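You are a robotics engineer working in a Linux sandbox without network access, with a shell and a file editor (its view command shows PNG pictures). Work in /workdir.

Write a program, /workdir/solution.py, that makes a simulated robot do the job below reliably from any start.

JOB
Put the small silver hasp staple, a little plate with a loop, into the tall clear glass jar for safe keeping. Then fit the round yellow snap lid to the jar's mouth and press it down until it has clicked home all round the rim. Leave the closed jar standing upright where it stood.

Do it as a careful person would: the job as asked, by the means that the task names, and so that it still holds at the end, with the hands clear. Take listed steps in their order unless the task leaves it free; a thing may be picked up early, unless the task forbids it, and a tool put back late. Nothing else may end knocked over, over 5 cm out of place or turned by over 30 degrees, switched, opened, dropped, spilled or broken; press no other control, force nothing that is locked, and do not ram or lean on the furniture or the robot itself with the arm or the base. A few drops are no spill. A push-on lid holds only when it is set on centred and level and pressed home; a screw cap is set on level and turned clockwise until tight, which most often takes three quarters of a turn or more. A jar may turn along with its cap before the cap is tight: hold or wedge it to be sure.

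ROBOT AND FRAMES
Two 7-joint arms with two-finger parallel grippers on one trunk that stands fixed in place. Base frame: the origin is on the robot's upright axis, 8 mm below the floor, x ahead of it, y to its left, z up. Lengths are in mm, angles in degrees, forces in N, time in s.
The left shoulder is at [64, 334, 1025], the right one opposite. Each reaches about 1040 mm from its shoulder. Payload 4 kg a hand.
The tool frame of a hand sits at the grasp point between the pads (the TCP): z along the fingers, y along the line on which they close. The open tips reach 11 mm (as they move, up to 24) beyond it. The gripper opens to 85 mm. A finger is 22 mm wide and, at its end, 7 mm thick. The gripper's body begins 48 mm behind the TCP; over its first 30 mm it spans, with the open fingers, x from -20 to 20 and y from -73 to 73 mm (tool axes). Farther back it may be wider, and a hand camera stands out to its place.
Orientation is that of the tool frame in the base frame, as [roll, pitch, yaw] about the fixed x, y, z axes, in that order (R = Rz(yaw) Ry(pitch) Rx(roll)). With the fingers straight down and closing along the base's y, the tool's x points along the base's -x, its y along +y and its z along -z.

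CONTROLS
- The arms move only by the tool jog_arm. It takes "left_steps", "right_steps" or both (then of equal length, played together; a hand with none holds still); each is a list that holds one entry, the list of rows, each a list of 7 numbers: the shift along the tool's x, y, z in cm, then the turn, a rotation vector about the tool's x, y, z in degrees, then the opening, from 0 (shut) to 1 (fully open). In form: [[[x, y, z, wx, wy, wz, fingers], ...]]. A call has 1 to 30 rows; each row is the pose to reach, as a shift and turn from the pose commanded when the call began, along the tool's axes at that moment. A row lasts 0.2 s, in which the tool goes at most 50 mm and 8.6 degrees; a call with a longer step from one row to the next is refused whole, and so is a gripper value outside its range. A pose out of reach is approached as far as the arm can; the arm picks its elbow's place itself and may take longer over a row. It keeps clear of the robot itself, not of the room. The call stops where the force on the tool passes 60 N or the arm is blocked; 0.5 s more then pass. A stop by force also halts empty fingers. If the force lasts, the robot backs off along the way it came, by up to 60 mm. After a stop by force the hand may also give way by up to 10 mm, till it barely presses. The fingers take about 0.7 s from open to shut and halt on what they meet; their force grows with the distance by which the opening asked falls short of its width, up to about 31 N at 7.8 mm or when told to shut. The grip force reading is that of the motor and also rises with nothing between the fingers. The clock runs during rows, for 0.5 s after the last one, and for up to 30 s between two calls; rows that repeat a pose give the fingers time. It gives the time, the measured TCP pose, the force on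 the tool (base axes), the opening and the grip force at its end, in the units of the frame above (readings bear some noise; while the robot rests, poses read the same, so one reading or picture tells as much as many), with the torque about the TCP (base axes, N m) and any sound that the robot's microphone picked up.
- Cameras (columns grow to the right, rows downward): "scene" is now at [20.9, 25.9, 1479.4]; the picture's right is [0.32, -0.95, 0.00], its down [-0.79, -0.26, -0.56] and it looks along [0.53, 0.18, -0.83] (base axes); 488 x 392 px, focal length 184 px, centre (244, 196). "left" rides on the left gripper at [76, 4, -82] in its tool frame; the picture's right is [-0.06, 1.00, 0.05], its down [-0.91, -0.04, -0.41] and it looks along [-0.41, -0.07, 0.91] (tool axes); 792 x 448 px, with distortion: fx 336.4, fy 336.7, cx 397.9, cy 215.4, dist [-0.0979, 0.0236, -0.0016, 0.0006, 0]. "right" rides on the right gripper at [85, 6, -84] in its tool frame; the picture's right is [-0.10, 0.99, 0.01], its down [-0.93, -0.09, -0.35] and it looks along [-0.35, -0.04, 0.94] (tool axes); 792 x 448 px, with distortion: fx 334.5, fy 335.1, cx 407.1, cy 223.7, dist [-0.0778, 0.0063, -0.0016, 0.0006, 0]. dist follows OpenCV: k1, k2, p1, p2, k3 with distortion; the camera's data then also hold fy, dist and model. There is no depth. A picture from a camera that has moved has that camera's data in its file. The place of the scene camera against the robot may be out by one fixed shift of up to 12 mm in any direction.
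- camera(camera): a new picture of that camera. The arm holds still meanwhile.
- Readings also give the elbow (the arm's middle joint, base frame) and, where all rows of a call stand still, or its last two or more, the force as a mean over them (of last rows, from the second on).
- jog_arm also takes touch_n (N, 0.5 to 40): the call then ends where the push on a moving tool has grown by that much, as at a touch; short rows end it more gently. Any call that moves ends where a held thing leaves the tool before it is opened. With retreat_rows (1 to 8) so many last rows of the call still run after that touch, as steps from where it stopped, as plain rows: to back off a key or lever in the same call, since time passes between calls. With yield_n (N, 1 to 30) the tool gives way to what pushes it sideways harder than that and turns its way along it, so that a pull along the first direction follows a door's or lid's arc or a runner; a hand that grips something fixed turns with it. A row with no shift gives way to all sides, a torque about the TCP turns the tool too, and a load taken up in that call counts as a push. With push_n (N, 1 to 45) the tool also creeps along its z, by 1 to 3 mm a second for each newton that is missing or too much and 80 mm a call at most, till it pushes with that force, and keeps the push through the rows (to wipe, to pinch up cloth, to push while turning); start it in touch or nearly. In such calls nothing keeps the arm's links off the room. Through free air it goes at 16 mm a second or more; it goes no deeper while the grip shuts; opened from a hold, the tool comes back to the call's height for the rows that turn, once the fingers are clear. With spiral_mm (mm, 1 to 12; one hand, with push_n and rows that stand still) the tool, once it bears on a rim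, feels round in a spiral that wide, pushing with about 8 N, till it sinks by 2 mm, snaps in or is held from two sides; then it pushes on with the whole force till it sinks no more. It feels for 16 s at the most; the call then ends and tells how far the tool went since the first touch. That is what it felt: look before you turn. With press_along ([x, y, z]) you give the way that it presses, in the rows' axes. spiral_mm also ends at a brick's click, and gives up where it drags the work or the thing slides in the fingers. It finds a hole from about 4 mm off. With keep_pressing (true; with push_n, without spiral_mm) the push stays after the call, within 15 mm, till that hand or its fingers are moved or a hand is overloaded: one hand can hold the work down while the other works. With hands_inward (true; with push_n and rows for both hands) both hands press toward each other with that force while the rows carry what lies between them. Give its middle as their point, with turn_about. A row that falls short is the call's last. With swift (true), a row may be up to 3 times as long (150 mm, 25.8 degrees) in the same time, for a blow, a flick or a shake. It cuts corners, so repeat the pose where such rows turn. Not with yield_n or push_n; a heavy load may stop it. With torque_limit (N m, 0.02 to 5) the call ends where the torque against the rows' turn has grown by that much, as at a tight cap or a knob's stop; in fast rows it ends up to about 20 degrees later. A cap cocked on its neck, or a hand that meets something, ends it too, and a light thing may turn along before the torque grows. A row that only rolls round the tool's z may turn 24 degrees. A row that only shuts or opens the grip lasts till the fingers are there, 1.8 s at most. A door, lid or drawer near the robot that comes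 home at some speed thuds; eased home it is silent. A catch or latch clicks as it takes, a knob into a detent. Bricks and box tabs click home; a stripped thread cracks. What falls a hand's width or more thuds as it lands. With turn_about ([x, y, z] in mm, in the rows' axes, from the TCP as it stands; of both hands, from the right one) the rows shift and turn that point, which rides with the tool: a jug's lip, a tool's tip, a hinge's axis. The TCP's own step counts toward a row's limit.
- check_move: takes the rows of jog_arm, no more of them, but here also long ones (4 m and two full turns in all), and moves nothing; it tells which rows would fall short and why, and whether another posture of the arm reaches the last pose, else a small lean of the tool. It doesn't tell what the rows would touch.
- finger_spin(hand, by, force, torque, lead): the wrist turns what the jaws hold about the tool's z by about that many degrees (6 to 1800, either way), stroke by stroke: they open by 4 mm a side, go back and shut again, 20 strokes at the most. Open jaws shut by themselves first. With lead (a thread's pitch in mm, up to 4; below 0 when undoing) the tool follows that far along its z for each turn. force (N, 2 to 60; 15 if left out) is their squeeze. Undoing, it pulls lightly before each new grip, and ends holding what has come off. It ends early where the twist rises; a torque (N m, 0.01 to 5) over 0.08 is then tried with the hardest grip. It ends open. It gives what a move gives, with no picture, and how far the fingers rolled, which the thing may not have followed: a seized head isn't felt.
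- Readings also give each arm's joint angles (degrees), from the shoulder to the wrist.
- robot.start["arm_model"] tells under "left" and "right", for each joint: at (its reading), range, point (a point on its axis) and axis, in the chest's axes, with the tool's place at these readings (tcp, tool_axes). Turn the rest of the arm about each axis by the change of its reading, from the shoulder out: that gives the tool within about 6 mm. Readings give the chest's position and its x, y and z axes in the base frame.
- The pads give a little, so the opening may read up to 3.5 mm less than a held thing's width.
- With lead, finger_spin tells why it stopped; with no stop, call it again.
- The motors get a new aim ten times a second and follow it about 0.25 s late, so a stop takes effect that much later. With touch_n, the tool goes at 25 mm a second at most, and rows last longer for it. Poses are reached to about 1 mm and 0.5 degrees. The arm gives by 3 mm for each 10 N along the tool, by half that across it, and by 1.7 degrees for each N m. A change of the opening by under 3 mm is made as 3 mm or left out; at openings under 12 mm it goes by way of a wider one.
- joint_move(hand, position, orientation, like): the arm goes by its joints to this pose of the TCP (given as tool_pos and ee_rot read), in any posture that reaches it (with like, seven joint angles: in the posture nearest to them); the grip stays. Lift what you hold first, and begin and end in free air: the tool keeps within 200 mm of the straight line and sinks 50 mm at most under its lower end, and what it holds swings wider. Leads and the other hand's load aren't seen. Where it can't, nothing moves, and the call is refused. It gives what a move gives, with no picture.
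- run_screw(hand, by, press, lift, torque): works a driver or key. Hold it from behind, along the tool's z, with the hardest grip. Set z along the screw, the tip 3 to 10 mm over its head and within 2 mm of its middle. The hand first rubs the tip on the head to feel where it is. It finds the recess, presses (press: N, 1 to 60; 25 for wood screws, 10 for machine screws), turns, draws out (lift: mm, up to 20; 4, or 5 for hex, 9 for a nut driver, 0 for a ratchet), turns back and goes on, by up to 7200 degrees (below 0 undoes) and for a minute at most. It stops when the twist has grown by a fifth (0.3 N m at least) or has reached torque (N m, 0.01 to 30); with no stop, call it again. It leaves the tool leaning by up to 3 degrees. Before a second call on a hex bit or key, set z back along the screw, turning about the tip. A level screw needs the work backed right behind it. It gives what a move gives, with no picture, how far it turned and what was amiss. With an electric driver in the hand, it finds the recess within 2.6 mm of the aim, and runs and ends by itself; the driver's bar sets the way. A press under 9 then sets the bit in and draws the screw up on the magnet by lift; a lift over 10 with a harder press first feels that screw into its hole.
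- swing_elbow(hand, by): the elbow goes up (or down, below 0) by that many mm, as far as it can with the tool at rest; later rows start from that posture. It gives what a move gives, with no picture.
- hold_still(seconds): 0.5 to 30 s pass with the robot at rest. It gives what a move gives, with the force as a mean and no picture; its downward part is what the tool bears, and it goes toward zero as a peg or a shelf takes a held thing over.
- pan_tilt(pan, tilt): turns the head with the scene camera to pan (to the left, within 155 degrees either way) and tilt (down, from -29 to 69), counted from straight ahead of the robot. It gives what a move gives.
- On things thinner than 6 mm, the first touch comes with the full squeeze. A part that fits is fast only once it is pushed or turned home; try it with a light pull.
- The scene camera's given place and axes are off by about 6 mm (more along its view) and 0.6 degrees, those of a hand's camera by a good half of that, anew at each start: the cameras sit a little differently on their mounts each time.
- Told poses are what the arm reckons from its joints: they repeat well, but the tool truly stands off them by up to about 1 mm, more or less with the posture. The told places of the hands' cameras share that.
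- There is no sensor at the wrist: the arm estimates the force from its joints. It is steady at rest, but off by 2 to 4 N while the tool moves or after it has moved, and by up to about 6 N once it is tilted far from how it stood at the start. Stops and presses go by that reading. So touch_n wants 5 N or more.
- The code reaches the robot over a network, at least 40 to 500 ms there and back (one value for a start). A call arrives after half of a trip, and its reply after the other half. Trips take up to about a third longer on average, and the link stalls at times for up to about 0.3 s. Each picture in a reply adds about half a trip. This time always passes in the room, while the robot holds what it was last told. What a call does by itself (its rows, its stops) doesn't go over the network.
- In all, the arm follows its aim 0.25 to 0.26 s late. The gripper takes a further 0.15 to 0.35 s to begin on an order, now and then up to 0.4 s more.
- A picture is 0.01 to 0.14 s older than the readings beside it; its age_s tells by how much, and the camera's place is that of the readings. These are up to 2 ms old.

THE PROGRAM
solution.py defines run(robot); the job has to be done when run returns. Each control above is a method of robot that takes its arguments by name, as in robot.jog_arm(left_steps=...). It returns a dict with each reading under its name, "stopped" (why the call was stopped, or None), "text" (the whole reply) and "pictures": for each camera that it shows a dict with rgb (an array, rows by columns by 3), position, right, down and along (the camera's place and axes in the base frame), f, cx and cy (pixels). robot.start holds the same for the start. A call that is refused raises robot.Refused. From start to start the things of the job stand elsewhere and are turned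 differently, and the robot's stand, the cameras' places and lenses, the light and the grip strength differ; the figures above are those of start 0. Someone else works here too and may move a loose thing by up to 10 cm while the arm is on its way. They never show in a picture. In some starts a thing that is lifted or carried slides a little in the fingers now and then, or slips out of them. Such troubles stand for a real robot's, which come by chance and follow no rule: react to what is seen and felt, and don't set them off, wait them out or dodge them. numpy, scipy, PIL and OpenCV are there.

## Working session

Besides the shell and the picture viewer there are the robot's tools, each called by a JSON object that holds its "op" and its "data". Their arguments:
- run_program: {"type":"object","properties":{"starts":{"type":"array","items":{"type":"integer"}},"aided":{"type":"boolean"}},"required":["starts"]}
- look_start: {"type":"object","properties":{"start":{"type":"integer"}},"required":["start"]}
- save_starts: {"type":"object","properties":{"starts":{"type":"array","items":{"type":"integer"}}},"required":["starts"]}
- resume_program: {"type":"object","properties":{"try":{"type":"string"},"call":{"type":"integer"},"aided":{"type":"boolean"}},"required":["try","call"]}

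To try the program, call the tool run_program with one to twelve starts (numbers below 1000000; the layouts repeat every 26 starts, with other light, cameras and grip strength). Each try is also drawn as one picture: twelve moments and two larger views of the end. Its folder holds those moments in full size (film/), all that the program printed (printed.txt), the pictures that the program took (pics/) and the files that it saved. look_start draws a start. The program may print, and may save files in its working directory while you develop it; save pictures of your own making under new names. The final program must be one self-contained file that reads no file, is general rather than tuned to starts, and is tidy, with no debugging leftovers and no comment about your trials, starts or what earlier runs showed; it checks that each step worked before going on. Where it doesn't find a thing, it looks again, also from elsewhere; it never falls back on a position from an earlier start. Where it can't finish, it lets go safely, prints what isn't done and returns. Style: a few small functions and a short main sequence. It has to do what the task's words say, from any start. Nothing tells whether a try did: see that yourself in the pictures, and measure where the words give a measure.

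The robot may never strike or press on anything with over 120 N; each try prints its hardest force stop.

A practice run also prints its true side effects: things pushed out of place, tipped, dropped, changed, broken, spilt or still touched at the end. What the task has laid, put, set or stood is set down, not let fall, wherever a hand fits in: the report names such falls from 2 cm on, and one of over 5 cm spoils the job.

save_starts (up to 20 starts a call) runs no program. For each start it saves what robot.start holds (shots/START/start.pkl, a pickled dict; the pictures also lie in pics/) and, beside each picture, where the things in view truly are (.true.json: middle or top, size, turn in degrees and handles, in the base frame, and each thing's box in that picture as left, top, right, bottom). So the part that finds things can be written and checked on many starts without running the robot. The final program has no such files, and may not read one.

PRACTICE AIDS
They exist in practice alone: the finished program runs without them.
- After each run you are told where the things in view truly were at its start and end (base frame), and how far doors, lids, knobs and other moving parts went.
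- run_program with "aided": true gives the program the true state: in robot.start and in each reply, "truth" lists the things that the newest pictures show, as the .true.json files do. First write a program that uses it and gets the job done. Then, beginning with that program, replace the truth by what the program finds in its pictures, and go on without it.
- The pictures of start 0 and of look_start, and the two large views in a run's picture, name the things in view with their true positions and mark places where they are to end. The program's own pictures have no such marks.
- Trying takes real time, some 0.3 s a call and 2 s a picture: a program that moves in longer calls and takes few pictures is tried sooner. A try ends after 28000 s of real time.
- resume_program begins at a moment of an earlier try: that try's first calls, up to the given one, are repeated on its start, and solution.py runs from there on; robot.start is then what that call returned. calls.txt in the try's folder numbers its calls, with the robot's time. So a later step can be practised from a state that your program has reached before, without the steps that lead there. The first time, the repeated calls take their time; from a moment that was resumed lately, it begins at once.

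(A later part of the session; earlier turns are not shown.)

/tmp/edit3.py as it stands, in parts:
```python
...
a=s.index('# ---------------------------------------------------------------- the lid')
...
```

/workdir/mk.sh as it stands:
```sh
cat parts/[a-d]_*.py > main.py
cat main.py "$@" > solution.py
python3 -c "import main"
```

{"op": "resume_program", "data": {"try": "073_start52038", "call": 56, "aided": true}}

```text
start 52038: the program ran to its end; ended at 181 s after 10 calls; force stops 0; side effects: none; picture: runs/074_start52038/film.png
truly, at the start (base frame, mm): hasp staple middle [696.0, 297.0, 798.0], turned 58.0 degrees; glass storage jar middle [759.0, 12.0, 869.0], turned -14.0 degrees
truly, at the end (base frame, mm): hasp staple middle [138.0, -109.0, 56.0], turned 60.0 degrees; glass storage jar middle [759.0, 12.0, 869.0], turned -14.0 degrees; punched disc middle [840.0, 284.0, 788.0], turned -72.0 degrees; old punched disc middle [769.0, 331.0, 788.0], turned -52.0 degrees; old punched disc middle [830.0, 315.0, 788.0], turned -8.0 degrees; old punched disc middle [809.0, 328.0, 788.0], turned -39.0 degrees; punched disc middle [829.0, 330.0, 788.0], turned -57.0 degrees; punched disc middle [883.0, 309.0, 788.0], turned -7.0 degrees; lid middle [743.0, -126.0, 800.0], turned -83.0 degrees; old punched disc middle [748.0, 363.0, 788.0], turned 19.0 degrees; punched disc middle [787.0, 371.0, 788.0], turned -59.0 degrees; old punched disc middle [891.0, 329.0, 788.0], turned -86.0 degrees; punched disc middle [947.0, 290.0, 788.0], turned -38.0 degrees; old punched disc middle [864.0, 360.0, 788.0], turned 112.0 degrees; punched disc middle [898.0, 345.0, 788.0], turned -43.0 degrees; old punched disc middle [847.0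, 374.0, 788.0], turned 113.0 degrees
truly, parts that move: hinge leaf turns from 0 (shut) to -180 (open) degrees: 0 at the start, 0 to 0 on the way, 0 at the end; hinge leaf turns from 0 (shut) to -180 (open) degrees: 0 at the start, 0 to 0 on the way, 0 at the end; hinge leaf turns from 0 (shut) to -180 (open) degrees: -58.9 at the start, -58.9 to -58.9 on the way, -58.9 at the end; hinge leaf turns from 0 (shut) to -180 (open) degrees: -86.8 at the start, -86.8 to -86.8 on the way, -86.8 at the end; hinge leaf turns from 0 (shut) to -180 (open) degrees: 0 at the start, 0 to 0 on the way, 0 at the end; hinge leaf turns from 0 (shut) to -180 (open) degrees: 0 at the start, 0 to 0 on the way, 0 at the end; hinge leaf turns from 0 (shut) to -180 (open) degrees: -53.9 at the start, -53.9 to -53.9 on the way, -53.9 at the end; left drawer slides from 0 (shut) to 330 (open) mm: 0 at the start, 0 to 0 on the way, 0 at the end
{'left_tool_pos': [742.2, 124.5, 1026.9], 'left_ee_rot': [-179.8, -25.0, -36.9], 'left_opening': 0.0} clock: 172.7
left_tool_pos: [742.2, 124.5, 1026.9]
left_ee_rot: [-179.8, -25.0, -36.9]
left_wrist_force: [-1.0, 0.0, -0.2]
left_moment: [0.08, -0.07, -0.14]
left_opening: 0.0
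left_grasp_force: 20.8
left_joint angles: [-11.4, 61.6, -85.1, 53.0, 67.1, 78.3, -6.4]
left_elbow: [418.1, 414.0, 1231.2]
right_tool_pos: [669.4, -449.9, 1060.3]
right_ee_rot: [-179.9, -59.8, 64.9]
right_wrist_force: [-2.8, -0.7, -0.1]
right_moment: [0.19, -0.14, -0.34]
right_opening: 85.1
right_grasp_force: 0.1
right_joint angles: [-57.8, 60.7, -62.0, 57.1, -9.3, 74.7, 86.2]
right_elbow: [247.1, -642.9, 1235.1]
left join
(20, 60) [{'name': 'hasp staple', 'centre': [140.0, -109.0, 56.0], 'size': [30.0, 22.0, 22.0], 'yaw': 60.0, 'tilt': 95, 'foot_top_z': [44.0, 67.0]}]
(60, 60) [{'name': 'hasp staple', 'centre': [140.0, -109.0, 56.0], 'size': [30.0, 22.0, 22.0], 'yaw': 60.0, 'tilt': 95, 'foot_top_z': [44.0, 67.0]}]
(-30, 60) [{'name': 'hasp staple', 'centre': [139.0, -109.0, 56.0], 'size': [30.0, 22.0, 22.0], 'yaw': 60.0, 'tilt': 95, 'foot_top_z': [44.0, 67.0]}]
(110, 60) [{'name': 'hasp staple', 'centre': [139.0, -109.0, 56.0], 'size': [30.0, 22.0, 22.0], 'yaw': 60.0, 'tilt': 95, 'foot_top_z': [44.0, 67.0]}]
left [{'name': 'hasp staple', 'centre': [139.0, -109.0, 56.0], 'size': [30.0, 22.0, 22.0], 'yaw': 60.0, 'tilt': 95, 'foot_top_z': [44.0, 67.0]}]
right [{'name': 'hasp staple', 'centre': [138.0, -109.0, 56.0], 'size': [30.0, 22.0, 22.0], 'yaw': 60.0, 'tilt': 95, 'foot_top_z': [44.0, 67.0]}]
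```

```bash
cd /workdir && sh mk.sh && cmp solution.py solution_073.py && echo identical
```

```text
identical
```

{"op": "run_program", "data": {"starts": [52046,52047,52048,52049,52050,52051,52052,52053,52054,52055,52056,52057]}}

```text
start 52046: the program ran to its end; ended at 227 s after 89 calls; force stops 0; side effects: none; picture: runs/075_start52046/film.png
truly, at the start (base frame, mm): hasp staple middle [650.0, 44.0, 783.0], turned 41.0 degrees; glass storage jar middle [749.0, -152.0, 854.0], turned -99.0 degrees
truly, at the end (base frame, mm): hasp staple middle [772.0, -162.0, 788.0], turned 38.0 degrees; glass storage jar middle [751.0, -150.0, 854.0], turned -98.0 degrees; lid middle [751.0, -150.0, 939.0], turned -94.0 degrees; steel backing bar middle [858.0, 448.0, 785.0], turned -94.0 degrees; small tin middle [671.0, 678.0, 802.0], turned -94.0 degrees; front bolt guide middle [951.0, -617.0, 820.0], slid to 41.4 (shut 29.0, open 85.0); spare bolt guide middle [954.0, -541.0, 777.0], turned 1.0 degrees; rivet snap middle [885.0, -682.0, 787.0], turned 144.0 degrees; spare bolt guide middle [945.0, -677.0, 834.0], turned -74.0 degrees; spare bolt guide middle [975.0, -605.0, 809.0], turned -16.0 degrees; ball-pein hammer middle [915.0, -516.0, 785.0], turned 35.0 degrees; sliding bolt middle [981.0, -662.0, 826.0], turned 164.0 degrees; front bolt guide middle [945.0, -698.0, 828.0], slid to 46.4 (shut 29.0, open 85.0); sliding bolt middle [991.0, -653.0, 804.0], turned 94.0 degrees; rear bolt guide middle [989.0, -589.0, 781.0], slid to -72.1 (shut -85.0, open -21.0); front bolt guide middle [1004.0, -567.0, 784.0], slid to 29.2 (shut 29.0, open 85.0)
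truly, parts that move: left drawer slides from 0 (shut) to 330 (open) mm: 0 at the start, 0 to 0 on the way, 0 at the end; front bolt guide slides from 29 (shut) to 85 (open) mm: 41.4 at the start, 29 to 46.4 on the way, 29.2 at the end; hinge leaf turns from 0 (shut) to -180 (open) degrees: 0 at the start, 0 to 0 on the way, 0 at the end; hinge leaf turns from 0 (shut) to -180 (open) degrees: 0 at the start, 0 to 0 on the way, 0 at the end; hinge leaf turns from 0 (shut) to -180 (open) degrees: -86.8 at the start, -86.8 to -86.8 on the way, -86.8 at the end; hinge leaf turns from 0 (shut) to -180 (open) degrees: 0 at the start, 0 to 0 on the way, 0 at the end; hinge leaf turns from 0 (shut) to -180 (open) degrees: 0 at the start, 0 to 0 on the way, 0 at the end; hinge leaf turns from 0 (shut) to -180 (open) degrees: -14.4 at the start, -14.4 to -14.4 on the way, -14.4 at the end
Done: the staple is in the jar and the lid has snapped home.

start 52047: the program ran to its end; ended at 261 s after 91 calls; force stops 0; side effects: none; picture: runs/075_start52047/film.png
truly, at the start (base frame, mm): hasp staple middle [688.0, 129.0, 790.0], turned 109.0 degrees; glass storage jar middle [769.0, -27.0, 861.0], turned 78.0 degrees
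truly, at the end (base frame, mm): hasp staple middle [786.0, -36.0, 795.0], turned 62.0 degrees; glass storage jar middle [768.0, -27.0, 861.0], turned 78.0 degrees; small tin middle [710.0, 702.0, 809.0], turned -94.0 degrees; steel backing bar middle [896.0, 472.0, 792.0], turned -94.0 degrees; spare bolt guide middle [961.0, -560.0, 784.0], turned 161.0 degrees; front bolt guide middle [985.0, -594.0, 827.0], slid to 41.4 (shut 29.0, open 85.0); rivet middle [983.0, -446.0, 781.0], turned -89.0 degrees; rivet snap middle [920.0, -659.0, 794.0], turned 144.0 degrees; spare bolt guide middle [989.0, -518.0, 784.0], turned 1.0 degrees; spare bolt guide middle [1009.0, -582.0, 816.0], turned -16.0 degrees; sliding bolt middle [1015.0, -639.0, 833.0], turned 164.0 degrees; lid middle [768.0, -27.0, 946.0], turned -93.0 degrees
truly, parts that move: hinge leaf turns from 0 (shut) to -180 (open) degrees: 0 at the start, 0 to 0 on the way, 0 at the end; hinge leaf turns from 0 (shut) to -180 (open) degrees: 0 at the start, 0 to 0 on the way, 0 at the end; left drawer slides from 0 (shut) to 330 (open) mm: 0 at the start, 0 to 0 on the way, 0 at the end; front bolt guide slides from 29 (shut) to 85 (open) mm: 41.4 at the start, 41.4 to 41.4 on the way, 41.4 at the end
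Done: the staple is in the jar and the lid has snapped home.

start 52048: the program ran to its end; ended at 334 s after 112 calls; force stops 0; side effects: none; picture: runs/075_start52048/film.png
truly, at the start (base frame, mm): hasp staple middle [695.0, 269.0, 792.0], turned -79.0 degrees; glass storage jar middle [845.0, 18.0, 863.0], turned -140.0 degrees
truly, at the end (base frame, mm): hasp staple middle [871.0, 7.0, 797.0], turned -112.0 degrees; glass storage jar middle [845.0, 18.0, 863.0], turned -140.0 degrees; small tin middle [699.0, 682.0, 811.0], turned -92.0 degrees; steel backing bar middle [895.0, 461.0, 795.0], turned -92.0 degrees; black hinge middle [780.0, -724.0, 789.0], turned -153.0 degrees; sheet offcut middle [874.0, -686.0, 787.0], turned -100.0 degrees
truly, parts that move: left drawer slides from 0 (shut) to 330 (open) mm: 0 at the start, 0 to 0 on the way, 0 at the end; kitchen scale tare button slides from 0 (shut) to 2 (open) mm: -0 at the start, -0 to -0 on the way, -0 at the end; hinge leaf turns from 0 (shut) to -180 (open) degrees: -14.2 at the start, -14.2 to -14.2 on the way, -14.2 at the end; hinge leaf turns from 0 (shut) to -180 (open) degrees: -86.9 at the start, -86.9 to -86.9 on the way, -86.9 at the end; hinge leaf turns from 0 (shut) to -180 (open) degrees: 0 at the start, 0 to 0 on the way, 0 at the end; hinge leaf turns from 0 (shut) to -180 (open) degrees: 0 at the start, 0 to 0 on the way, 0 at the end
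stow_staple: the staple is not seen where it was sought
Done: the staple is in the jar and the lid has snapped home.

start 52049: the program ran to its end; ended at 244 s after 85 calls; force stops 0; side effects: none; picture: runs/075_start52049/film.png
truly, at the start (base frame, mm): hasp staple middle [584.0, 113.0, 787.0], turned 57.0 degrees; glass storage jar middle [603.0, 30.0, 859.0], turned 80.0 degrees
truly, at the end (base frame, mm): hasp staple middle [592.0, 36.0, 792.0], turned 93.0 degrees; glass storage jar middle [603.0, 29.0, 859.0], turned 80.0 degrees; steel backing bar middle [851.0, 489.0, 791.0], turned -92.0 degrees; small tin middle [654.0, 710.0, 807.0], turned -92.0 degrees; sheet offcut middle [831.0, -658.0, 782.0], turned -100.0 degrees; front bolt guide middle [990.0, -571.0, 825.0], slid to 41.4 (shut 29.0, open 85.0); spare bolt guide middle [965.0, -539.0, 781.0], turned -17.0 degrees; rivet snap middle [928.0, -639.0, 791.0], turned 147.0 degrees; spare bolt guide middle [990.0, -495.0, 782.0], turned 4.0 degrees; spare bolt guide middle [987.0, -631.0, 838.0], turned -71.0 degrees; front bolt guide middle [993.0, -580.0, 810.0], slid to 29.0 (shut 29.0, open 85.0); spare bolt guide middle [1014.0, -558.0, 814.0], turned -13.0 degrees; front bolt guide middle [989.0, -652.0, 832.0], slid to 46.4 (shut 29.0, open 85.0); sliding bolt middle [1022.0, -614.0, 830.0], turned 167.0 degrees
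truly, parts that move: hinge leaf turns from 0 (shut) to -180 (open) degrees: 0 at the start, 0 to 0 on the way, 0 at the end; hinge leaf turns from 0 (shut) to -180 (open) degrees: -85.9 at the start, -85.9 to -85.9 on the way, -85.9 at the end; hinge leaf turns from 0 (shut) to -180 (open) degrees: 0 at the start, 0 to 0 on the way, 0 at the end; left drawer slides from 0 (shut) to 330 (open) mm: 0 at the start, 0 to 0 on the way, 0 at the end; front bolt guide slides from 29 (shut) to 85 (open) mm: 41.4 at the start, 29 to 46.4 on the way, 46.4 at the end; hinge leaf turns from 0 (shut) to -180 (open) degrees: 0 at the start, 0 to 0 on the way, 0 at the end; hinge leaf turns from 0 (shut) to -180 (open) degrees: 0 at the start, 0 to 0 on the way, 0 at the end
Done: the staple is in the jar and the lid has snapped home.

start 52050: the program ran to its end; ended at 226 s after 88 calls; force stops 0; side effects: none; picture: runs/075_start52050/film.png
truly, at the start (base frame, mm): hasp staple middle [642.0, 42.0, 792.0], turned -89.0 degrees; glass storage jar middle [779.0, 12.0, 863.0], turned -10.0 degrees; lid middle [696.0, -196.0, 794.0], turned -63.0 degrees
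truly, at the end (base frame, mm): hasp staple middle [791.0, 7.0, 797.0], turned -113.0 degrees; glass storage jar middle [779.0, 13.0, 863.0], turned -9.0 degrees; steel backing bar middle [861.0, 567.0, 795.0], turned -86.0 degrees; sheet offcut middle [944.0, -577.0, 786.0], turned -94.0 degrees; hinge leaf middle [959.0, -590.0, 785.0], turned to 0.0 degrees (shut 0.0, open -180.0)
truly, parts that move: hinge leaf turns from 0 (shut) to -180 (open) degrees: 0 at the start, 0 to 0 on the way, 0 at the end; hinge leaf turns from 0 (shut) to -180 (open) degrees: 0 at the start, 0 to 0 on the way, 0 at the end; hinge leaf turns from 0 (shut) to -180 (open) degrees: -14.2 at the start, -14.2 to -14.2 on the way, -14.2 at the end; hinge leaf turns from 0 (shut) to -180 (open) degrees: -86.7 at the start, -86.7 to -86.7 on the way, -86.7 at the end; hinge leaf turns from 0 (shut) to -180 (open) degrees: 0 at the start, 0 to 0 on the way, 0 at the end; hinge leaf turns from 0 (shut) to -180 (open) degrees: -58.8 at the start, -58.8 to -58.8 on the way, -58.8 at the end; hinge leaf turns from 0 (shut) to -180 (open) degrees: -19.7 at the start, -19.7 to -19.7 on the way, -19.7 at the end; hinge leaf turns from 0 (shut) to -180 (open) degrees: 0 at the start, 0 to 0 on the way, 0 at the end
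Done: the staple is in the jar and the lid has snapped home.

start 52051: the program ran to its end; ended at 317 s after 107 calls; force stops 0; side effects: none; picture: runs/075_start52051/film.png
truly, at the start (base frame, mm): hasp staple middle [784.0, -13.0, 792.0], turned -166.0 degrees; glass storage jar middle [688.0, -102.0, 863.0], turned 80.0 degrees
truly, at the end (base frame, mm): hasp staple middle [693.0, -107.0, 797.0], turned -124.0 degrees; glass storage jar middle [687.0, -102.0, 863.0], turned 80.0 degrees; steel backing bar middle [895.0, 479.0, 794.0], turned -96.0 degrees; small tin middle [714.0, 713.0, 811.0], turned -96.0 degrees; lid middle [687.0, -102.0, 949.0], turned -97.0 degrees; sheet offcut middle [794.0, -664.0, 787.0], turned -104.0 degrees; spare bolt guide middle [936.0, -554.0, 786.0], turned -21.0 degrees; front bolt guide middle [959.0, -588.0, 830.0], slid to 41.4 (shut 29.0, open 85.0); rivet snap middle [892.0, -651.0, 796.0], turned 143.0 degrees; spare bolt guide middle [964.0, -512.0, 787.0], turned 0.0 degrees; spare bolt guide middle [952.0, -648.0, 843.0], turned -75.0 degrees; front bolt guide middle [961.0, -598.0, 814.0], slid to 29.0 (shut 29.0, open 85.0); spare bolt guide middle [984.0, -577.0, 819.0], turned -18.0 degrees; sliding bolt middle [988.0, -634.0, 835.0], turned 163.0 degrees; ball-pein hammer middle [926.0, -487.0, 794.0], turned 33.0 degrees; sliding bolt middle [999.0, -625.0, 813.0], turned 92.0 degrees
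truly, parts that move: front bolt guide slides from 29 (shut) to 85 (open) mm: 41.4 at the start, 29 to 41.4 on the way, 29 at the end; left drawer slides from 0 (shut) to 330 (open) mm: 0 at the start, 0 to 0 on the way, 0 at the end; rear bolt guide slides from -85 (shut) to -21 (open) mm: -72.1 at the start, -72.1 to -72.1 on the way, -72.1 at the end; hinge leaf turns from 0 (shut) to -180 (open) degrees: 0 at the start, 0 to 0 on the way, 0 at the end; hinge leaf turns from 0 (shut) to -180 (open) degrees: 0 at the start, 0 to 0 on the way, 0 at the end; hinge leaf turns from 0 (shut) to -180 (open) degrees: -86.6 at the start, -86.6 to -86.6 on the way, -86.6 at the end; hinge leaf turns from 0 (shut) to -180 (open) degrees: 0 at the start, 0 to 0 on the way, 0 at the end; hinge leaf turns from 0 (shut) to -180 (open) degrees: 0 at the start, 0 to 0 on the way, 0 at the end
close_jar: stopped in row 13 (right hand): the force on the tool changed by as much as was asked; the commanded pose now lies on the row's line, as far along as the tool got
Done: the staple is in the jar and the lid has snapped home.

start 52052: the program ran to its end; ended at 714 s after 254 calls; force stops 0; side effects: staple on the floor; jar/cap on the floor; jar broken; jar/cap is still touched; picture: runs/075_start52052/film.png
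truly, at the start (base frame, mm): hasp staple middle [734.0, 145.0, 798.0], turned 78.0 degrees; glass storage jar middle [607.0, 160.0, 870.0], turned 164.0 degrees
truly, at the end (base frame, mm): glass storage jar middle [8138.0, 1011.0, -59964.0], turned 136.0 degrees; old punched disc middle [779.0, 442.0, 788.0], turned -45.0 degrees; punched disc middle [780.0, 425.0, 788.0], turned -45.0 degrees; old punched disc middle [774.0, 410.0, 788.0], turned -14.0 degrees; punched disc middle [788.0, 436.0, 788.0], turned 5.0 degrees; old punched disc middle [710.0, 353.0, 788.0], turned -24.0 degrees; old punched disc middle [793.0, 449.0, 788.0], turned -78.0 degrees; old punched disc middle [791.0, 421.0, 788.0], turned 143.0 degrees; old punched disc middle [783.0, 403.0, 788.0], turned -42.0 degrees; punched disc middle [780.0, 393.0, 788.0], turned -52.0 degrees; old punched disc middle [794.0, 407.0, 788.0], turned 166.0 degrees; punched disc middle [806.0, 438.0, 788.0], turned -72.0 degrees; punched disc middle [803.0, 422.0, 788.0], turned -71.0 degrees; punched disc middle [781.0, 382.0, 788.0], turned 139.0 degrees; steel backing bar middle [789.0, 583.0, 801.0], turned -83.0 degrees; punched disc middle [764.0, 363.0, 788.0], turned -51.0 degrees
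truly, parts that move: hinge leaf turns from 0 (shut) to -180 (open) degrees: 0 at the start, 0 to 0 on the way, 0 at the end; hinge leaf turns from 0 (shut) to -180 (open) degrees: 0 at the start, 0 to 0 on the way, 0 at the end; hinge leaf turns from 0 (shut) to -180 (open) degrees: -14.5 at the start, -14.5 to -14.5 on the way, -14.5 at the end; hinge leaf turns from 0 (shut) to -180 (open) degrees: -86.8 at the start, -86.8 to -86.8 on the way, -86.8 at the end; hinge leaf turns from 0 (shut) to -180 (open) degrees: 0 at the start, 0 to 0 on the way, 0 at the end; hinge leaf turns from 0 (shut) to -180 (open) degrees: -19.9 at the start, -19.9 to -19.9 on the way, -19.9 at the end; hinge leaf turns from 0 (shut) to -180 (open) degrees: 0 at the start, 0 to 0 on the way, 0 at the end; hinge leaf turns from 0 (shut) to -180 (open) degrees: 0 at the start, 0 to 0 on the way, 0 at the end
close_jar: nothing is between the hands
close_jar: the jar is not seen where it was sought
close_jar: the lid is not seen where it was sought
close_jar: the jar is not seen where it was sought
close_jar: the lid is not seen where it was sought
close_jar: the jar is not seen where it was sought
close_jar: the lid is not seen where it was sought
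close_jar: the jar is not seen where it was sought
close_jar: the lid is not seen where it was sought
close_jar: the jar is not seen where it was sought
close_jar: the lid is not seen where it was sought
close_jar: the jar is not seen where it was sought
Not done: the staple is in the jar, but the lid is not pressed home.

start 52053: the program ran to its end; ended at 585 s after 194 calls; force stops 0; side effects: none; picture: runs/075_start52053/film.png
truly, at the start (base frame, mm): hasp staple middle [777.0, 283.0, 785.0], turned 75.0 degrees; glass storage jar middle [737.0, -33.0, 856.0], turned -55.0 degrees
truly, at the end (base frame, mm): hasp staple middle [749.0, -42.0, 790.0], turned 61.0 degrees; glass storage jar middle [737.0, -33.0, 856.0], turned -55.0 degrees; small tin middle [778.0, 687.0, 804.0], turned -96.0 degrees; steel backing bar middle [957.0, 451.0, 788.0], turned -96.0 degrees; sheet offcut middle [849.0, -691.0, 780.0], turned -104.0 degrees; lid middle [737.0, -33.0, 942.0], turned -97.0 degrees; rivet middle [1017.0, -469.0, 777.0], turned -91.0 degrees; spare bolt guide middle [992.0, -582.0, 779.0], turned -21.0 degrees
truly, parts that move: hinge leaf turns from 0 (shut) to -180 (open) degrees: 0 at the start, 0 to 0 on the way, 0 at the end; hinge leaf turns from 0 (shut) to -180 (open) degrees: 0 at the start, 0 to 0 on the way, 0 at the end; hinge leaf turns from 0 (shut) to -180 (open) degrees: -14.5 at the start, -14.5 to -14.5 on the way, -14.5 at the end
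stow_staple: the fingers did not meet the bench at the expected height
stow_staple: the staple has slipped from the fingers
stow_staple: the staple has slipped from the fingers
stow_staple: the staple has slipped from the fingers
Done: the staple is in the jar and the lid has snapped home.

start 52054: the program ran to its end; ended at 255 s after 90 calls; force stops 0; side effects: none; picture: runs/075_start52054/film.png
truly, at the start (base frame, mm): hasp staple middle [720.0, 370.0, 791.0], turned -52.0 degrees; glass storage jar middle [796.0, 110.0, 863.0], turned -179.0 degrees
truly, at the end (base frame, mm): hasp staple middle [811.0, 105.0, 796.0], turned -107.0 degrees; glass storage jar middle [798.0, 109.0, 863.0], turned -179.0 degrees; steel backing bar middle [828.0, 618.0, 795.0], turned -84.0 degrees; hinge leaf middle [921.0, -553.0, 788.0], turned to 0.0 degrees (shut 0.0, open -180.0); black hinge middle [924.0, -553.0, 786.0], turned -105.0 degrees; black hinge middle [936.0, -537.0, 784.0], turned -140.0 degrees; hinge leaf middle [938.0, -539.0, 782.0], turned to 0.0 degrees (shut 0.0, open -180.0); lid middle [798.0, 109.0, 948.0], turned -90.0 degrees; hinge leaf middle [949.0, -551.0, 787.0], turned to -18.1 degrees (shut 0.0, open -180.0); black hinge middle [950.0, -552.0, 782.0], turned -142.0 degrees; sheet offcut middle [965.0, -521.0, 786.0], turned -92.0 degrees; black hinge middle [955.0, -575.0, 790.0], turned -109.0 degrees; hinge leaf middle [958.0, -575.0, 788.0], turned to 0.0 degrees (shut 0.0, open -180.0); black hinge middle [965.0, -572.0, 788.0], turned 1.0 degrees; hinge leaf middle [965.0, -569.0, 786.0], turned to 0.0 degrees (shut 0.0, open -180.0); hinge leaf middle [964.0, -594.0, 794.0], turned to -0.0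 degrees (shut 0.0, open -180.0)
truly, parts that move: hinge leaf turns from 0 (shut) to -180 (open) degrees: 0 at the start, 0 to 0 on the way, 0 at the end; hinge leaf turns from 0 (shut) to -180 (open) degrees: 0 at the start, 0 to 0 on the way, 0 at the end; hinge leaf turns from 0 (shut) to -180 (open) degrees: -58.8 at the start, -58.8 to -58.8 on the way, -58.8 at the end; hinge leaf turns from 0 (shut) to -180 (open) degrees: -14.1 at the start, -14.1 to -14.1 on the way, -14.1 at the end; hinge leaf turns from 0 (shut) to -180 (open) degrees: -86.8 at the start, -86.8 to -86.8 on the way, -86.8 at the end; hinge leaf turns from 0 (shut) to -180 (open) degrees: 0 at the start, 0 to 0 on the way, 0 at the end; hinge leaf turns from 0 (shut) to -180 (open) degrees: 0 at the start, 0 to 0 on the way, 0 at the end; hinge leaf turns from 0 (shut) to -180 (open) degrees: 0 at the start, 0 to 0 on the way, 0 at the end
Done: the staple is in the jar and the lid has snapped home.

start 52055: the program ran to its end; ended at 340 s after 112 calls; force stops 0; side effects: none; picture: runs/075_start52055/film.png
truly, at the start (base frame, mm): hasp staple middle [848.0, 78.0, 798.0], turned -124.0 degrees; glass storage jar middle [704.0, -85.0, 869.0], turned 176.0 degrees
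truly, at the end (base frame, mm): hasp staple middle [715.0, -93.0, 803.0], turned -123.0 degrees; glass storage jar middle [704.0, -85.0, 869.0], turned 176.0 degrees; small tin middle [755.0, 649.0, 817.0], turned -97.0 degrees; steel backing bar middle [931.0, 412.0, 800.0], turned -97.0 degrees; lid middle [704.0, -85.0, 955.0], turned -98.0 degrees; rivet middle [978.0, -509.0, 789.0], turned -90.0 degrees; spare bolt guide middle [981.0, -581.0, 793.0], turned -2.0 degrees; rivet snap middle [906.0, -719.0, 802.0], turned 142.0 degrees; ball-pein hammer middle [943.0, -555.0, 800.0], turned 32.0 degrees
truly, parts that move: hinge leaf turns from 0 (shut) to -180 (open) degrees: 0 at the start, 0 to 0 on the way, 0 at the end; hinge leaf turns from 0 (shut) to -180 (open) degrees: 0 at the start, 0 to 0 on the way, 0 at the end; hinge leaf turns from 0 (shut) to -180 (open) degrees: 0 at the start, 0 to 0 on the way, 0 at the end; hinge leaf turns from 0 (shut) to -180 (open) degrees: -87.1 at the start, -87.1 to -87.1 on the way, -87.1 at the end; hinge leaf turns from 0 (shut) to -180 (open) degrees: 0 at the start, 0 to 0 on the way, 0 at the end
stow_staple: the fingers shut on nothing
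Done: the staple is in the jar and the lid has snapped home.

start 52056: the program ran to its end; ended at 220 s after 92 calls; force stops 0; side effects: none; picture: runs/075_start52056/film.png
truly, at the start (base frame, mm): hasp staple middle [673.0, 41.0, 788.0], turned 179.0 degrees; glass storage jar middle [744.0, -39.0, 860.0], turned 0.0 degrees
truly, at the end (base frame, mm): hasp staple middle [751.0, -46.0, 793.0], turned -119.0 degrees; glass storage jar middle [743.0, -40.0, 860.0], turned 0.0 degrees; small tin middle [730.0, 666.0, 808.0], turned -97.0 degrees; steel backing bar middle [906.0, 428.0, 791.0], turned -97.0 degrees; sheet offcut middle [783.0, -713.0, 783.0], turned -105.0 degrees; front bolt guide middle [950.0, -640.0, 826.0], slid to 41.4 (shut 29.0, open 85.0); spare bolt guide middle [956.0, -564.0, 783.0], turned -2.0 degrees; rivet snap middle [881.0, -702.0, 792.0], turned 142.0 degrees; front bolt guide middle [952.0, -650.0, 811.0], slid to 29.0 (shut 29.0, open 85.0); ball-pein hammer middle [918.0, -538.0, 790.0], turned 32.0 degrees; spare bolt guide middle [974.0, -630.0, 815.0], turned -19.0 degrees; lid middle [743.0, -40.0, 945.0], turned -98.0 degrees; sliding bolt middle [978.0, -686.0, 831.0], turned 162.0 degrees
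truly, parts that move: front bolt guide slides from 29 (shut) to 85 (open) mm: 41.4 at the start, 29 to 41.4 on the way, 29 at the end; left drawer slides from 0 (shut) to 330 (open) mm: 0 at the start, 0 to 0 on the way, 0 at the end; hinge leaf turns from 0 (shut) to -180 (open) degrees: 0 at the start, 0 to 0 on the way, 0 at the end; hinge leaf turns from 0 (shut) to -180 (open) degrees: -87.2 at the start, -87.2 to -87.2 on the way, -87.2 at the end; hinge leaf turns from 0 (shut) to -180 (open) degrees: -20.5 at the start, -20.5 to -20.5 on the way, -20.5 at the end; hinge leaf turns from 0 (shut) to -180 (open) degrees: 0 at the start, 0 to 0 on the way, 0 at the end
Done: the staple is in the jar and the lid has snapped home.

start 52057: the program ran to its end; ended at 317 s after 112 calls; force stops 0; side effects: none; picture: runs/075_start52057/film.png
truly, at the start (base frame, mm): hasp staple middle [683.0, 384.0, 788.0], turned 149.0 degrees; glass storage jar middle [765.0, 258.0, 859.0], turned -23.0 degrees
truly, at the end (base frame, mm): hasp staple middle [743.0, 262.0, 793.0], turned 84.0 degrees; glass storage jar middle [766.0, 258.0, 859.0], turned -23.0 degrees; lid middle [766.0, 258.0, 944.0], turned -90.0 degrees; punched disc middle [835.0, 407.0, 777.0], turned -16.0 degrees; old punched disc middle [839.0, 346.0, 777.0], turned -50.0 degrees; old punched disc middle [820.0, 315.0, 777.0], turned -112.0 degrees; punched disc middle [853.0, 347.0, 777.0], turned -50.0 degrees; punched disc middle [883.0, 398.0, 777.0], turned -52.0 degrees; old punched disc middle [828.0, 307.0, 777.0], turned -82.0 degrees; black hinge middle [824.0, -633.0, 784.0], turned -152.0 degrees; punched disc middle [893.0, 408.0, 777.0], turned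 -2.0 degrees; old punched disc middle [884.0, 376.0, 777.0], turned -49.0 degrees; old punched disc middle [894.0, 393.0, 777.0], turned -44.0 degrees; steel backing bar middle [912.0, 554.0, 791.0], turned -90.0 degrees; punched disc middle [851.0, 310.0, 777.0], turned 170.0 degrees; old punched disc middle [895.0, 378.0, 777.0], turned -21.0 degrees
truly, parts that move: hinge leaf turns from 0 (shut) to -180 (open) degrees: 0 at the start, 0 to 0 on the way, 0 at the end; hinge leaf turns from 0 (shut) to -180 (open) degrees: 0 at the start, 0 to 0 on the way, 0 at the end; hinge leaf turns from 0 (shut) to -180 (open) degrees: -14.5 at the start, -14.5 to -14.5 on the way, -14.5 at the end; hinge leaf turns from 0 (shut) to -180 (open) degrees: -86.8 at the start, -86.8 to -86.8 on the way, -86.8 at the end; hinge leaf turns from 0 (shut) to -180 (open) degrees: 0 at the start, 0 to 0 on the way, 0 at the end; hinge leaf turns from 0 (shut) to -180 (open) degrees: -58.9 at the start, -58.9 to -58.9 on the way, -58.9 at the end; hinge leaf turns from 0 (shut) to -180 (open) degrees: 0 at the start, 0 to 0 on the way, 0 at the end; hinge leaf turns from 0 (shut) to -180 (open) degrees: 0 at the start, 0 to 0 on the way, 0 at the end
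stow_staple: the staple is not seen where it was sought
Done: the staple is in the jar and the lid has snapped home.
```

View /workdir/runs/075_start52052/film.png

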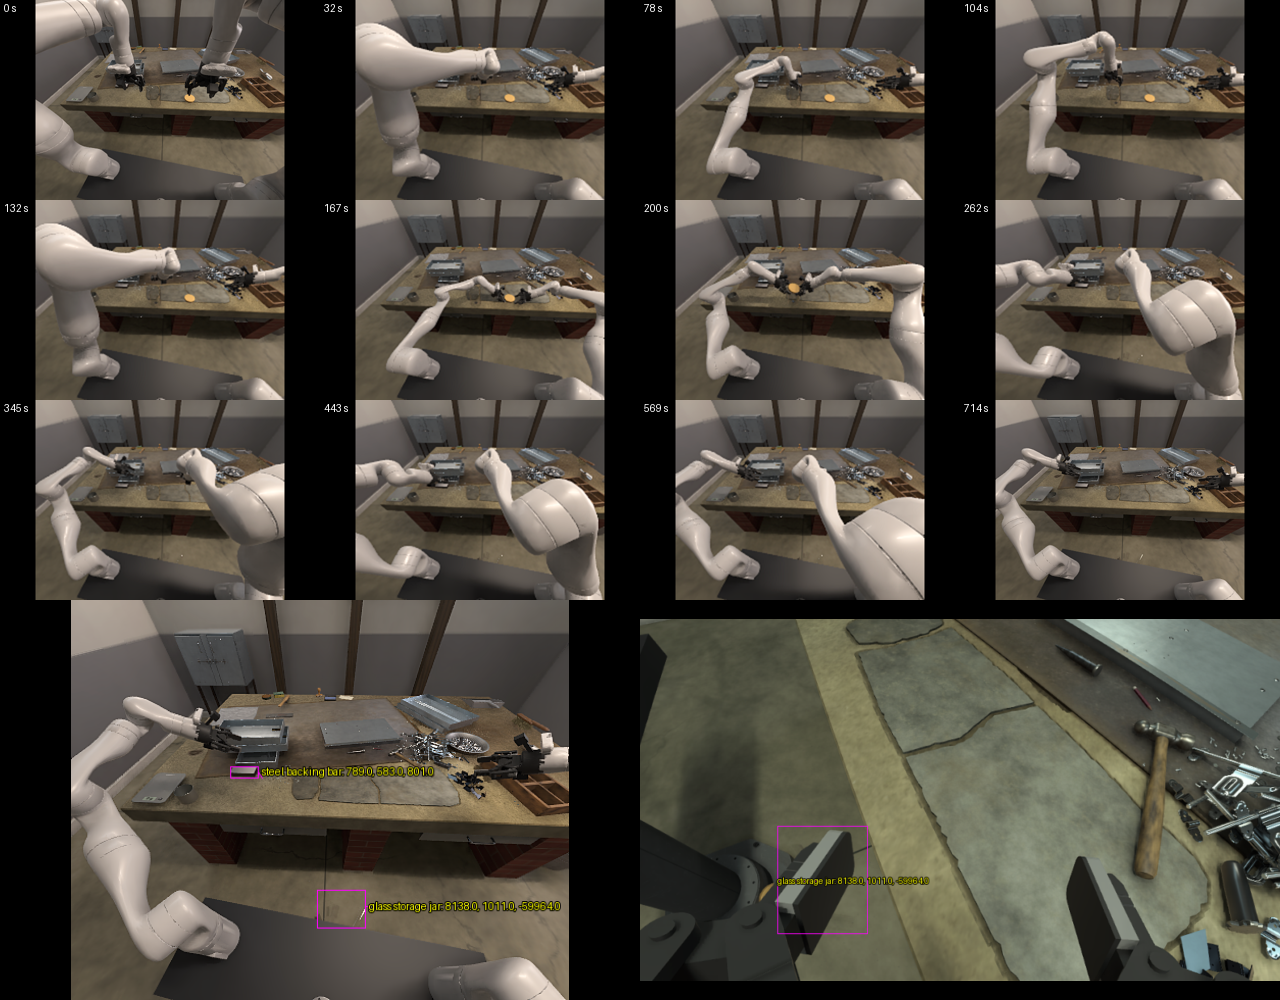

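```bash
cd /workdir && sed -n 1,92p runs/075_start52052/calls.txt | cut -c1-120 | awk '{printf "%s | ", $0} NR%4==0 {print ""}'; ls runs/075_start52052/pics | grep png | head -44| tr '\n' ' ' ; echo; cat parts/z_dev.py; cat lh.sh; sed -n 50,90p runs/072_start52026/calls.txt | awk '{printf "%s | ", $0} NR%4==0 {print ""}'
```

```text
1 6.3 s joint_move | 2 16.3 s joint_move | 3 17.1 s jog_arm | 4 17.2 s camera | 
5 17.3 s camera | 6 24.4 s joint_move | 7 32.0 s joint_move | 8 32.8 s jog_arm | 
9 32.8 s camera | 10 32.9 s camera | 11 42.0 s joint_move | 12 50.4 s joint_move | 
13 51.1 s jog_arm | 14 51.2 s camera | 15 51.3 s camera | 16 70.3 s jog_arm | 
17 70.3 s camera | 18 70.4 s camera | 19 78.5 s jog_arm | 20 78.5 s camera | 
21 80.4 s jog_arm | 22 83.2 s jog_arm | 23 84.0 s jog_arm | 24 86.0 s jog_arm | 
25 89.5 s jog_arm | 26 90.8 s jog_arm | 27 93.6 s jog_arm | 28 93.6 s camera | 
29 93.7 s camera | 30 98.0 s jog_arm | 31 98.0 s camera | 32 98.1 s camera | 
33 100.1 s jog_arm | 34 101.8 s jog_arm | 35 103.6 s jog_arm | 36 109.7 s joint_move | 
37 116.8 s joint_move | 38 117.6 s jog_arm | 39 117.7 s camera | 40 117.8 s camera | 
41 124.9 s joint_move | 42 132.5 s joint_move | 43 133.2 s jog_arm | 44 133.3 s camera | 
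45 133.4 s camera | 46 141.1 s joint_move | 47 149.4 s joint_move | 48 150.2 s jog_arm | 
49 150.4 s camera | 50 150.5 s camera | 51 157.2 s jog_arm | 52 157.3 s camera | 
53 157.4 s camera | 54 166.8 s jog_arm | 55 166.9 s camera | 56 167.0 s camera | 
57 169.6 s jog_arm | 58 171.2 s jog_arm | 59 172.5 s jog_arm | 60 174.7 s jog_arm | 
61 177.8 s jog_arm | 62 181.2 s jog_arm | 63 184.6 s jog_arm | 64 185.9 s jog_arm | 
65 187.1 s jog_arm | 66 188.3 s jog_arm | 67 189.4 s jog_arm | 68 192.8 s jog_arm | 
69 192.8 s camera | 70 192.9 s camera | 71 194.8 s jog_arm | 72 195.9 s jog_arm | 
73 197.1 s jog_arm | 74 200.5 s jog_arm | 75 202.2 s jog_arm | 76 203.8 s jog_arm | 
77 205.3 s jog_arm | 78 211.5 s joint_move | 79 217.4 s joint_move | 80 218.2 s jog_arm | 
81 218.2 s camera | 82 218.3 s camera | 83 225.5 s joint_move | 84 233.0 s joint_move | 
85 233.8 s jog_arm | 86 233.8 s camera | 87 234.0 s camera | 88 243.9 s joint_move | 
89 252.2 s joint_move | 90 253.0 s jog_arm | 91 253.1 s camera | 92 253.2 s camera | 
000_left.png 000_right.png 000_scene.png 006_left.png 007_right.png 013_left.png 014_right.png 020_left.png 021_right.png 024_left.png 025_right.png 028_left.png 038_left.png 039_right.png 042_left.png 043_right.png 053_left.png 054_right.png 060_left.png 061_right.png 067_left.png 068_right.png 070_left.png 071_right.png 075_left.png 076_right.png 091_left.png 092_right.png 105_left.png 106_right.png 111_left.png 112_right.png 117_left.png 118_right.png 124_left.png 125_right.png 130_left.png 131_right.png 136_left.png 137_right.png 142_left.png 143_right.png 148_left.png 149_right.png 


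# ======== dev logging
import pickle as _pk, inspect as _in
np.set_printoptions(precision=2, suppress=True, linewidth=220)
_LOG=open('log.txt','w'); _PICS=[]; _T={}
def _log(*a): print(*a,file=_LOG,flush=True)
def _who(): return '/'.join(f.function for f in _in.stack()[2:5] if not f.function.startswith(('_','<','go','persist','run')))
def _truth(rep):
    for t in rep.get('truth') or []:
        if t['name'] in ('lid','glass storage jar','hasp staple'):
            v=(t['centre'],t['tilt'],t['yaw'])
            if _T.get(t['name'])!=v: _T[t['name']]=v; _log('      TRUTH',t['name'],*v)
_move=Arms.move
def _m(self,goals,*a,**kw):
    ok=_move(self,goals,*a,**kw); r=self.reading
    _log(r['clock'],_who(),a or kw,ok,r['stopped'] or '',[l for l in r['text'].splitlines() if l.startswith('heard')] or '')
    for h in goals: _log('     ',h[0],self.pose(h)[0],'err',(self.pose(h)[0]-goals[h][0]).round(1),'hd',round(bearing(goals[h][1][:,2])),'F',r[h+'_wrist_force'],'op',r[h+'_opening'],np.round(r[h+'_joint angles']).astype(int))
    return ok
Arms.move=_m
def _look(self,hands=HANDS):
    poses={h:self.arms.pose(h) for h in HANDS}; jaws={h:self.arms.opening(h) for h in HANDS}; out=[]
    for h in hands:
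        rep=self.arms.listen(self.arms.robot.camera(camera=h)); _truth(rep); v=View(h,rep['pictures'][h],poses,jaws,self.mounts[h]); out.append(v)
        p=dict(rep['pictures'][h]); p['rgb']=cv2.imencode('.png',p['rgb'])[1]
        _PICS.append(dict(hand=h,picture=p,poses=poses,jaws=jaws,mount=v.mount,nudge=v.nudge,who=_who(),truth=dict(_T),bench=self.bench,jar=self.jar)); _log('   pic',len(_PICS)-1,h)
    return out
Scene.look=_look
def _wrap(name,fmt=lambda r:r):
    f=globals()[name]
    def _g(*a,**k):
        r=f(*a,**k); _log('  ',name,_who(),fmt(r)); return r
    globals()[name]=_g
for _n in ('calibrate','fit_staple','plan_carry','plan_room'): _wrap(_n)
_wrap('plan_slide',lambda r:r[:3])
_wrap('plan_reach',lambda r:(r[0],round(bearing(r[1][:,2])),r[1][2]))
_fs=Scene.find_staple
def _fs2(self):
    r=_fs(self); _log('   FOUND',round(r.score,3),r.foot,r.yaw,r.lie); return r
Scene.find_staple=_fs2
_rf=refit_staple
def refit_staple(views,*a):
    r=_rf(views,*a)
    if len(views)==1: _log('   NEAR',round(r.score,3),r.foot,r.yaw,r.lie,'product',round(r.score*a[0].score,3))
    return r
_search=search
def search(views,ev,*a):
    r=_search(views,ev,*a)
    if hasattr(ev,'__name__'): _log('   search',ev.__name__,_who(),r[0],round(r[1],2))
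    return r
_cj=Scene.check_jar
def _c(self,views):
    _cj(self,views)
Scene.check_jar=_c
_ct=Scene.check_touch
def _t(self,h):
    _log('   touch',round(h,1),'bench',round(self.bench,1)); _ct(self,h)
Scene.check_touch=_t
_feel=Hold.feel
def _f(self):
    r=_feel(self); _log('   felt',r,'R',round(span(np.vstack([self.arms.corners(h,1) for h in HANDS])-r).mean(),1),'squeeze',round(self.squeeze,1),'pressure',round(self.pressure()-self.idle,1),'idle',round(self.idle,1),'trim',round(self.trim,1)); return r
Hold.feel=_f
_run=run
def run(robot):
    try: _run(robot)
    finally: _pk.dump(_PICS,open('views.pkl','wb'))
# compact lid log
grep -v '   pic\|fit_staple\|calibrate' runs/$1/log.txt | sed 's/np.float[0-9]*//g; s/; the commanded pose.*//; s/ \[[ 0-9-]*\]$//; s/{.step.: \([0-9]*\).*give.: 40}/s\1/; s/  */ /g; s/ hd -*[0-9]*//' | awk "/${2:-plan_carry}/{f=1} f" | awk '/unfold/{s=2;next} s>0{s--;next} {print}' | awk '/^[0-9]/{printf "\n%s",$0;next} /^ [lr] /{sub(/^ [lr] \[[^]]*\]/,"|");printf " %s",$0;next} /felt/{printf "%s",$0;next} {printf "\n%s",$0}' | head -${3:-60} | cut -c1-260
50 153.3 s camera | 51 159.8 s jog_arm | 52 160.0 s camera | 53 160.3 s camera | 
54 169.2 s jog_arm | 55 169.4 s camera | 56 169.7 s camera | 57 171.7 s jog_arm | 
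58 173.3 s jog_arm | 59 174.8 s jog_arm | 60 177.1 s jog_arm | 61 180.3 s jog_arm | 
62 183.8 s jog_arm | 63 187.2 s jog_arm | 64 188.7 s jog_arm | 65 189.9 s jog_arm | 
66 193.4 s jog_arm | 67 195.0 s jog_arm | 68 196.9 s jog_arm | 69 198.5 s jog_arm | 
70 198.8 s camera | 71 199.1 s camera | 72 200.6 s jog_arm | 73 202.3 s jog_arm | 
74 204.5 s jog_arm | 75 205.9 s jog_arm | 76 207.4 s jog_arm | 77 208.9 s jog_arm | 
78 210.4 s jog_arm | 79 212.6 s jog_arm | 80 213.5 s jog_arm | 81 215.5 s jog_arm | 
82 215.6 s camera | 83 215.8 s camera | 84 216.8 s jog_arm | 85 220.5 s jog_arm | 
```

```bash
cd /workdir && python3 - <<'E'
import cv2,numpy as np
d='runs/075_start52052/pics/'
n=['091_left','092_right','060_left','068_right','105_left','106_right']
ims=[cv2.imread(d+x+'.png') for x in n]
cv2.imwrite('tmp/a.png',np.vstack([np.hstack(ims[i:i+2]) for i in (0,2,4)]))
E
cat > e91.py <<'E'


def run(robot):
    def say(tag, r):
        print(tag, [(x["name"], x["centre"], x["tilt"]) for x in r.get("truth") or [] if x["name"] in ("lid", "glass storage jar")])
    print([l for l in robot.start["text"].splitlines() if l.startswith(("clock", "heard", "stopped")) or any(k in l for k in ("tool_pos", "force", "opening", "moment", "ee_rot"))])
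    for c in ("left", "right", "scene"):
        say(c, robot.camera(camera=c))
E
sh mk.sh e91.py
```

```text
(no output)
```

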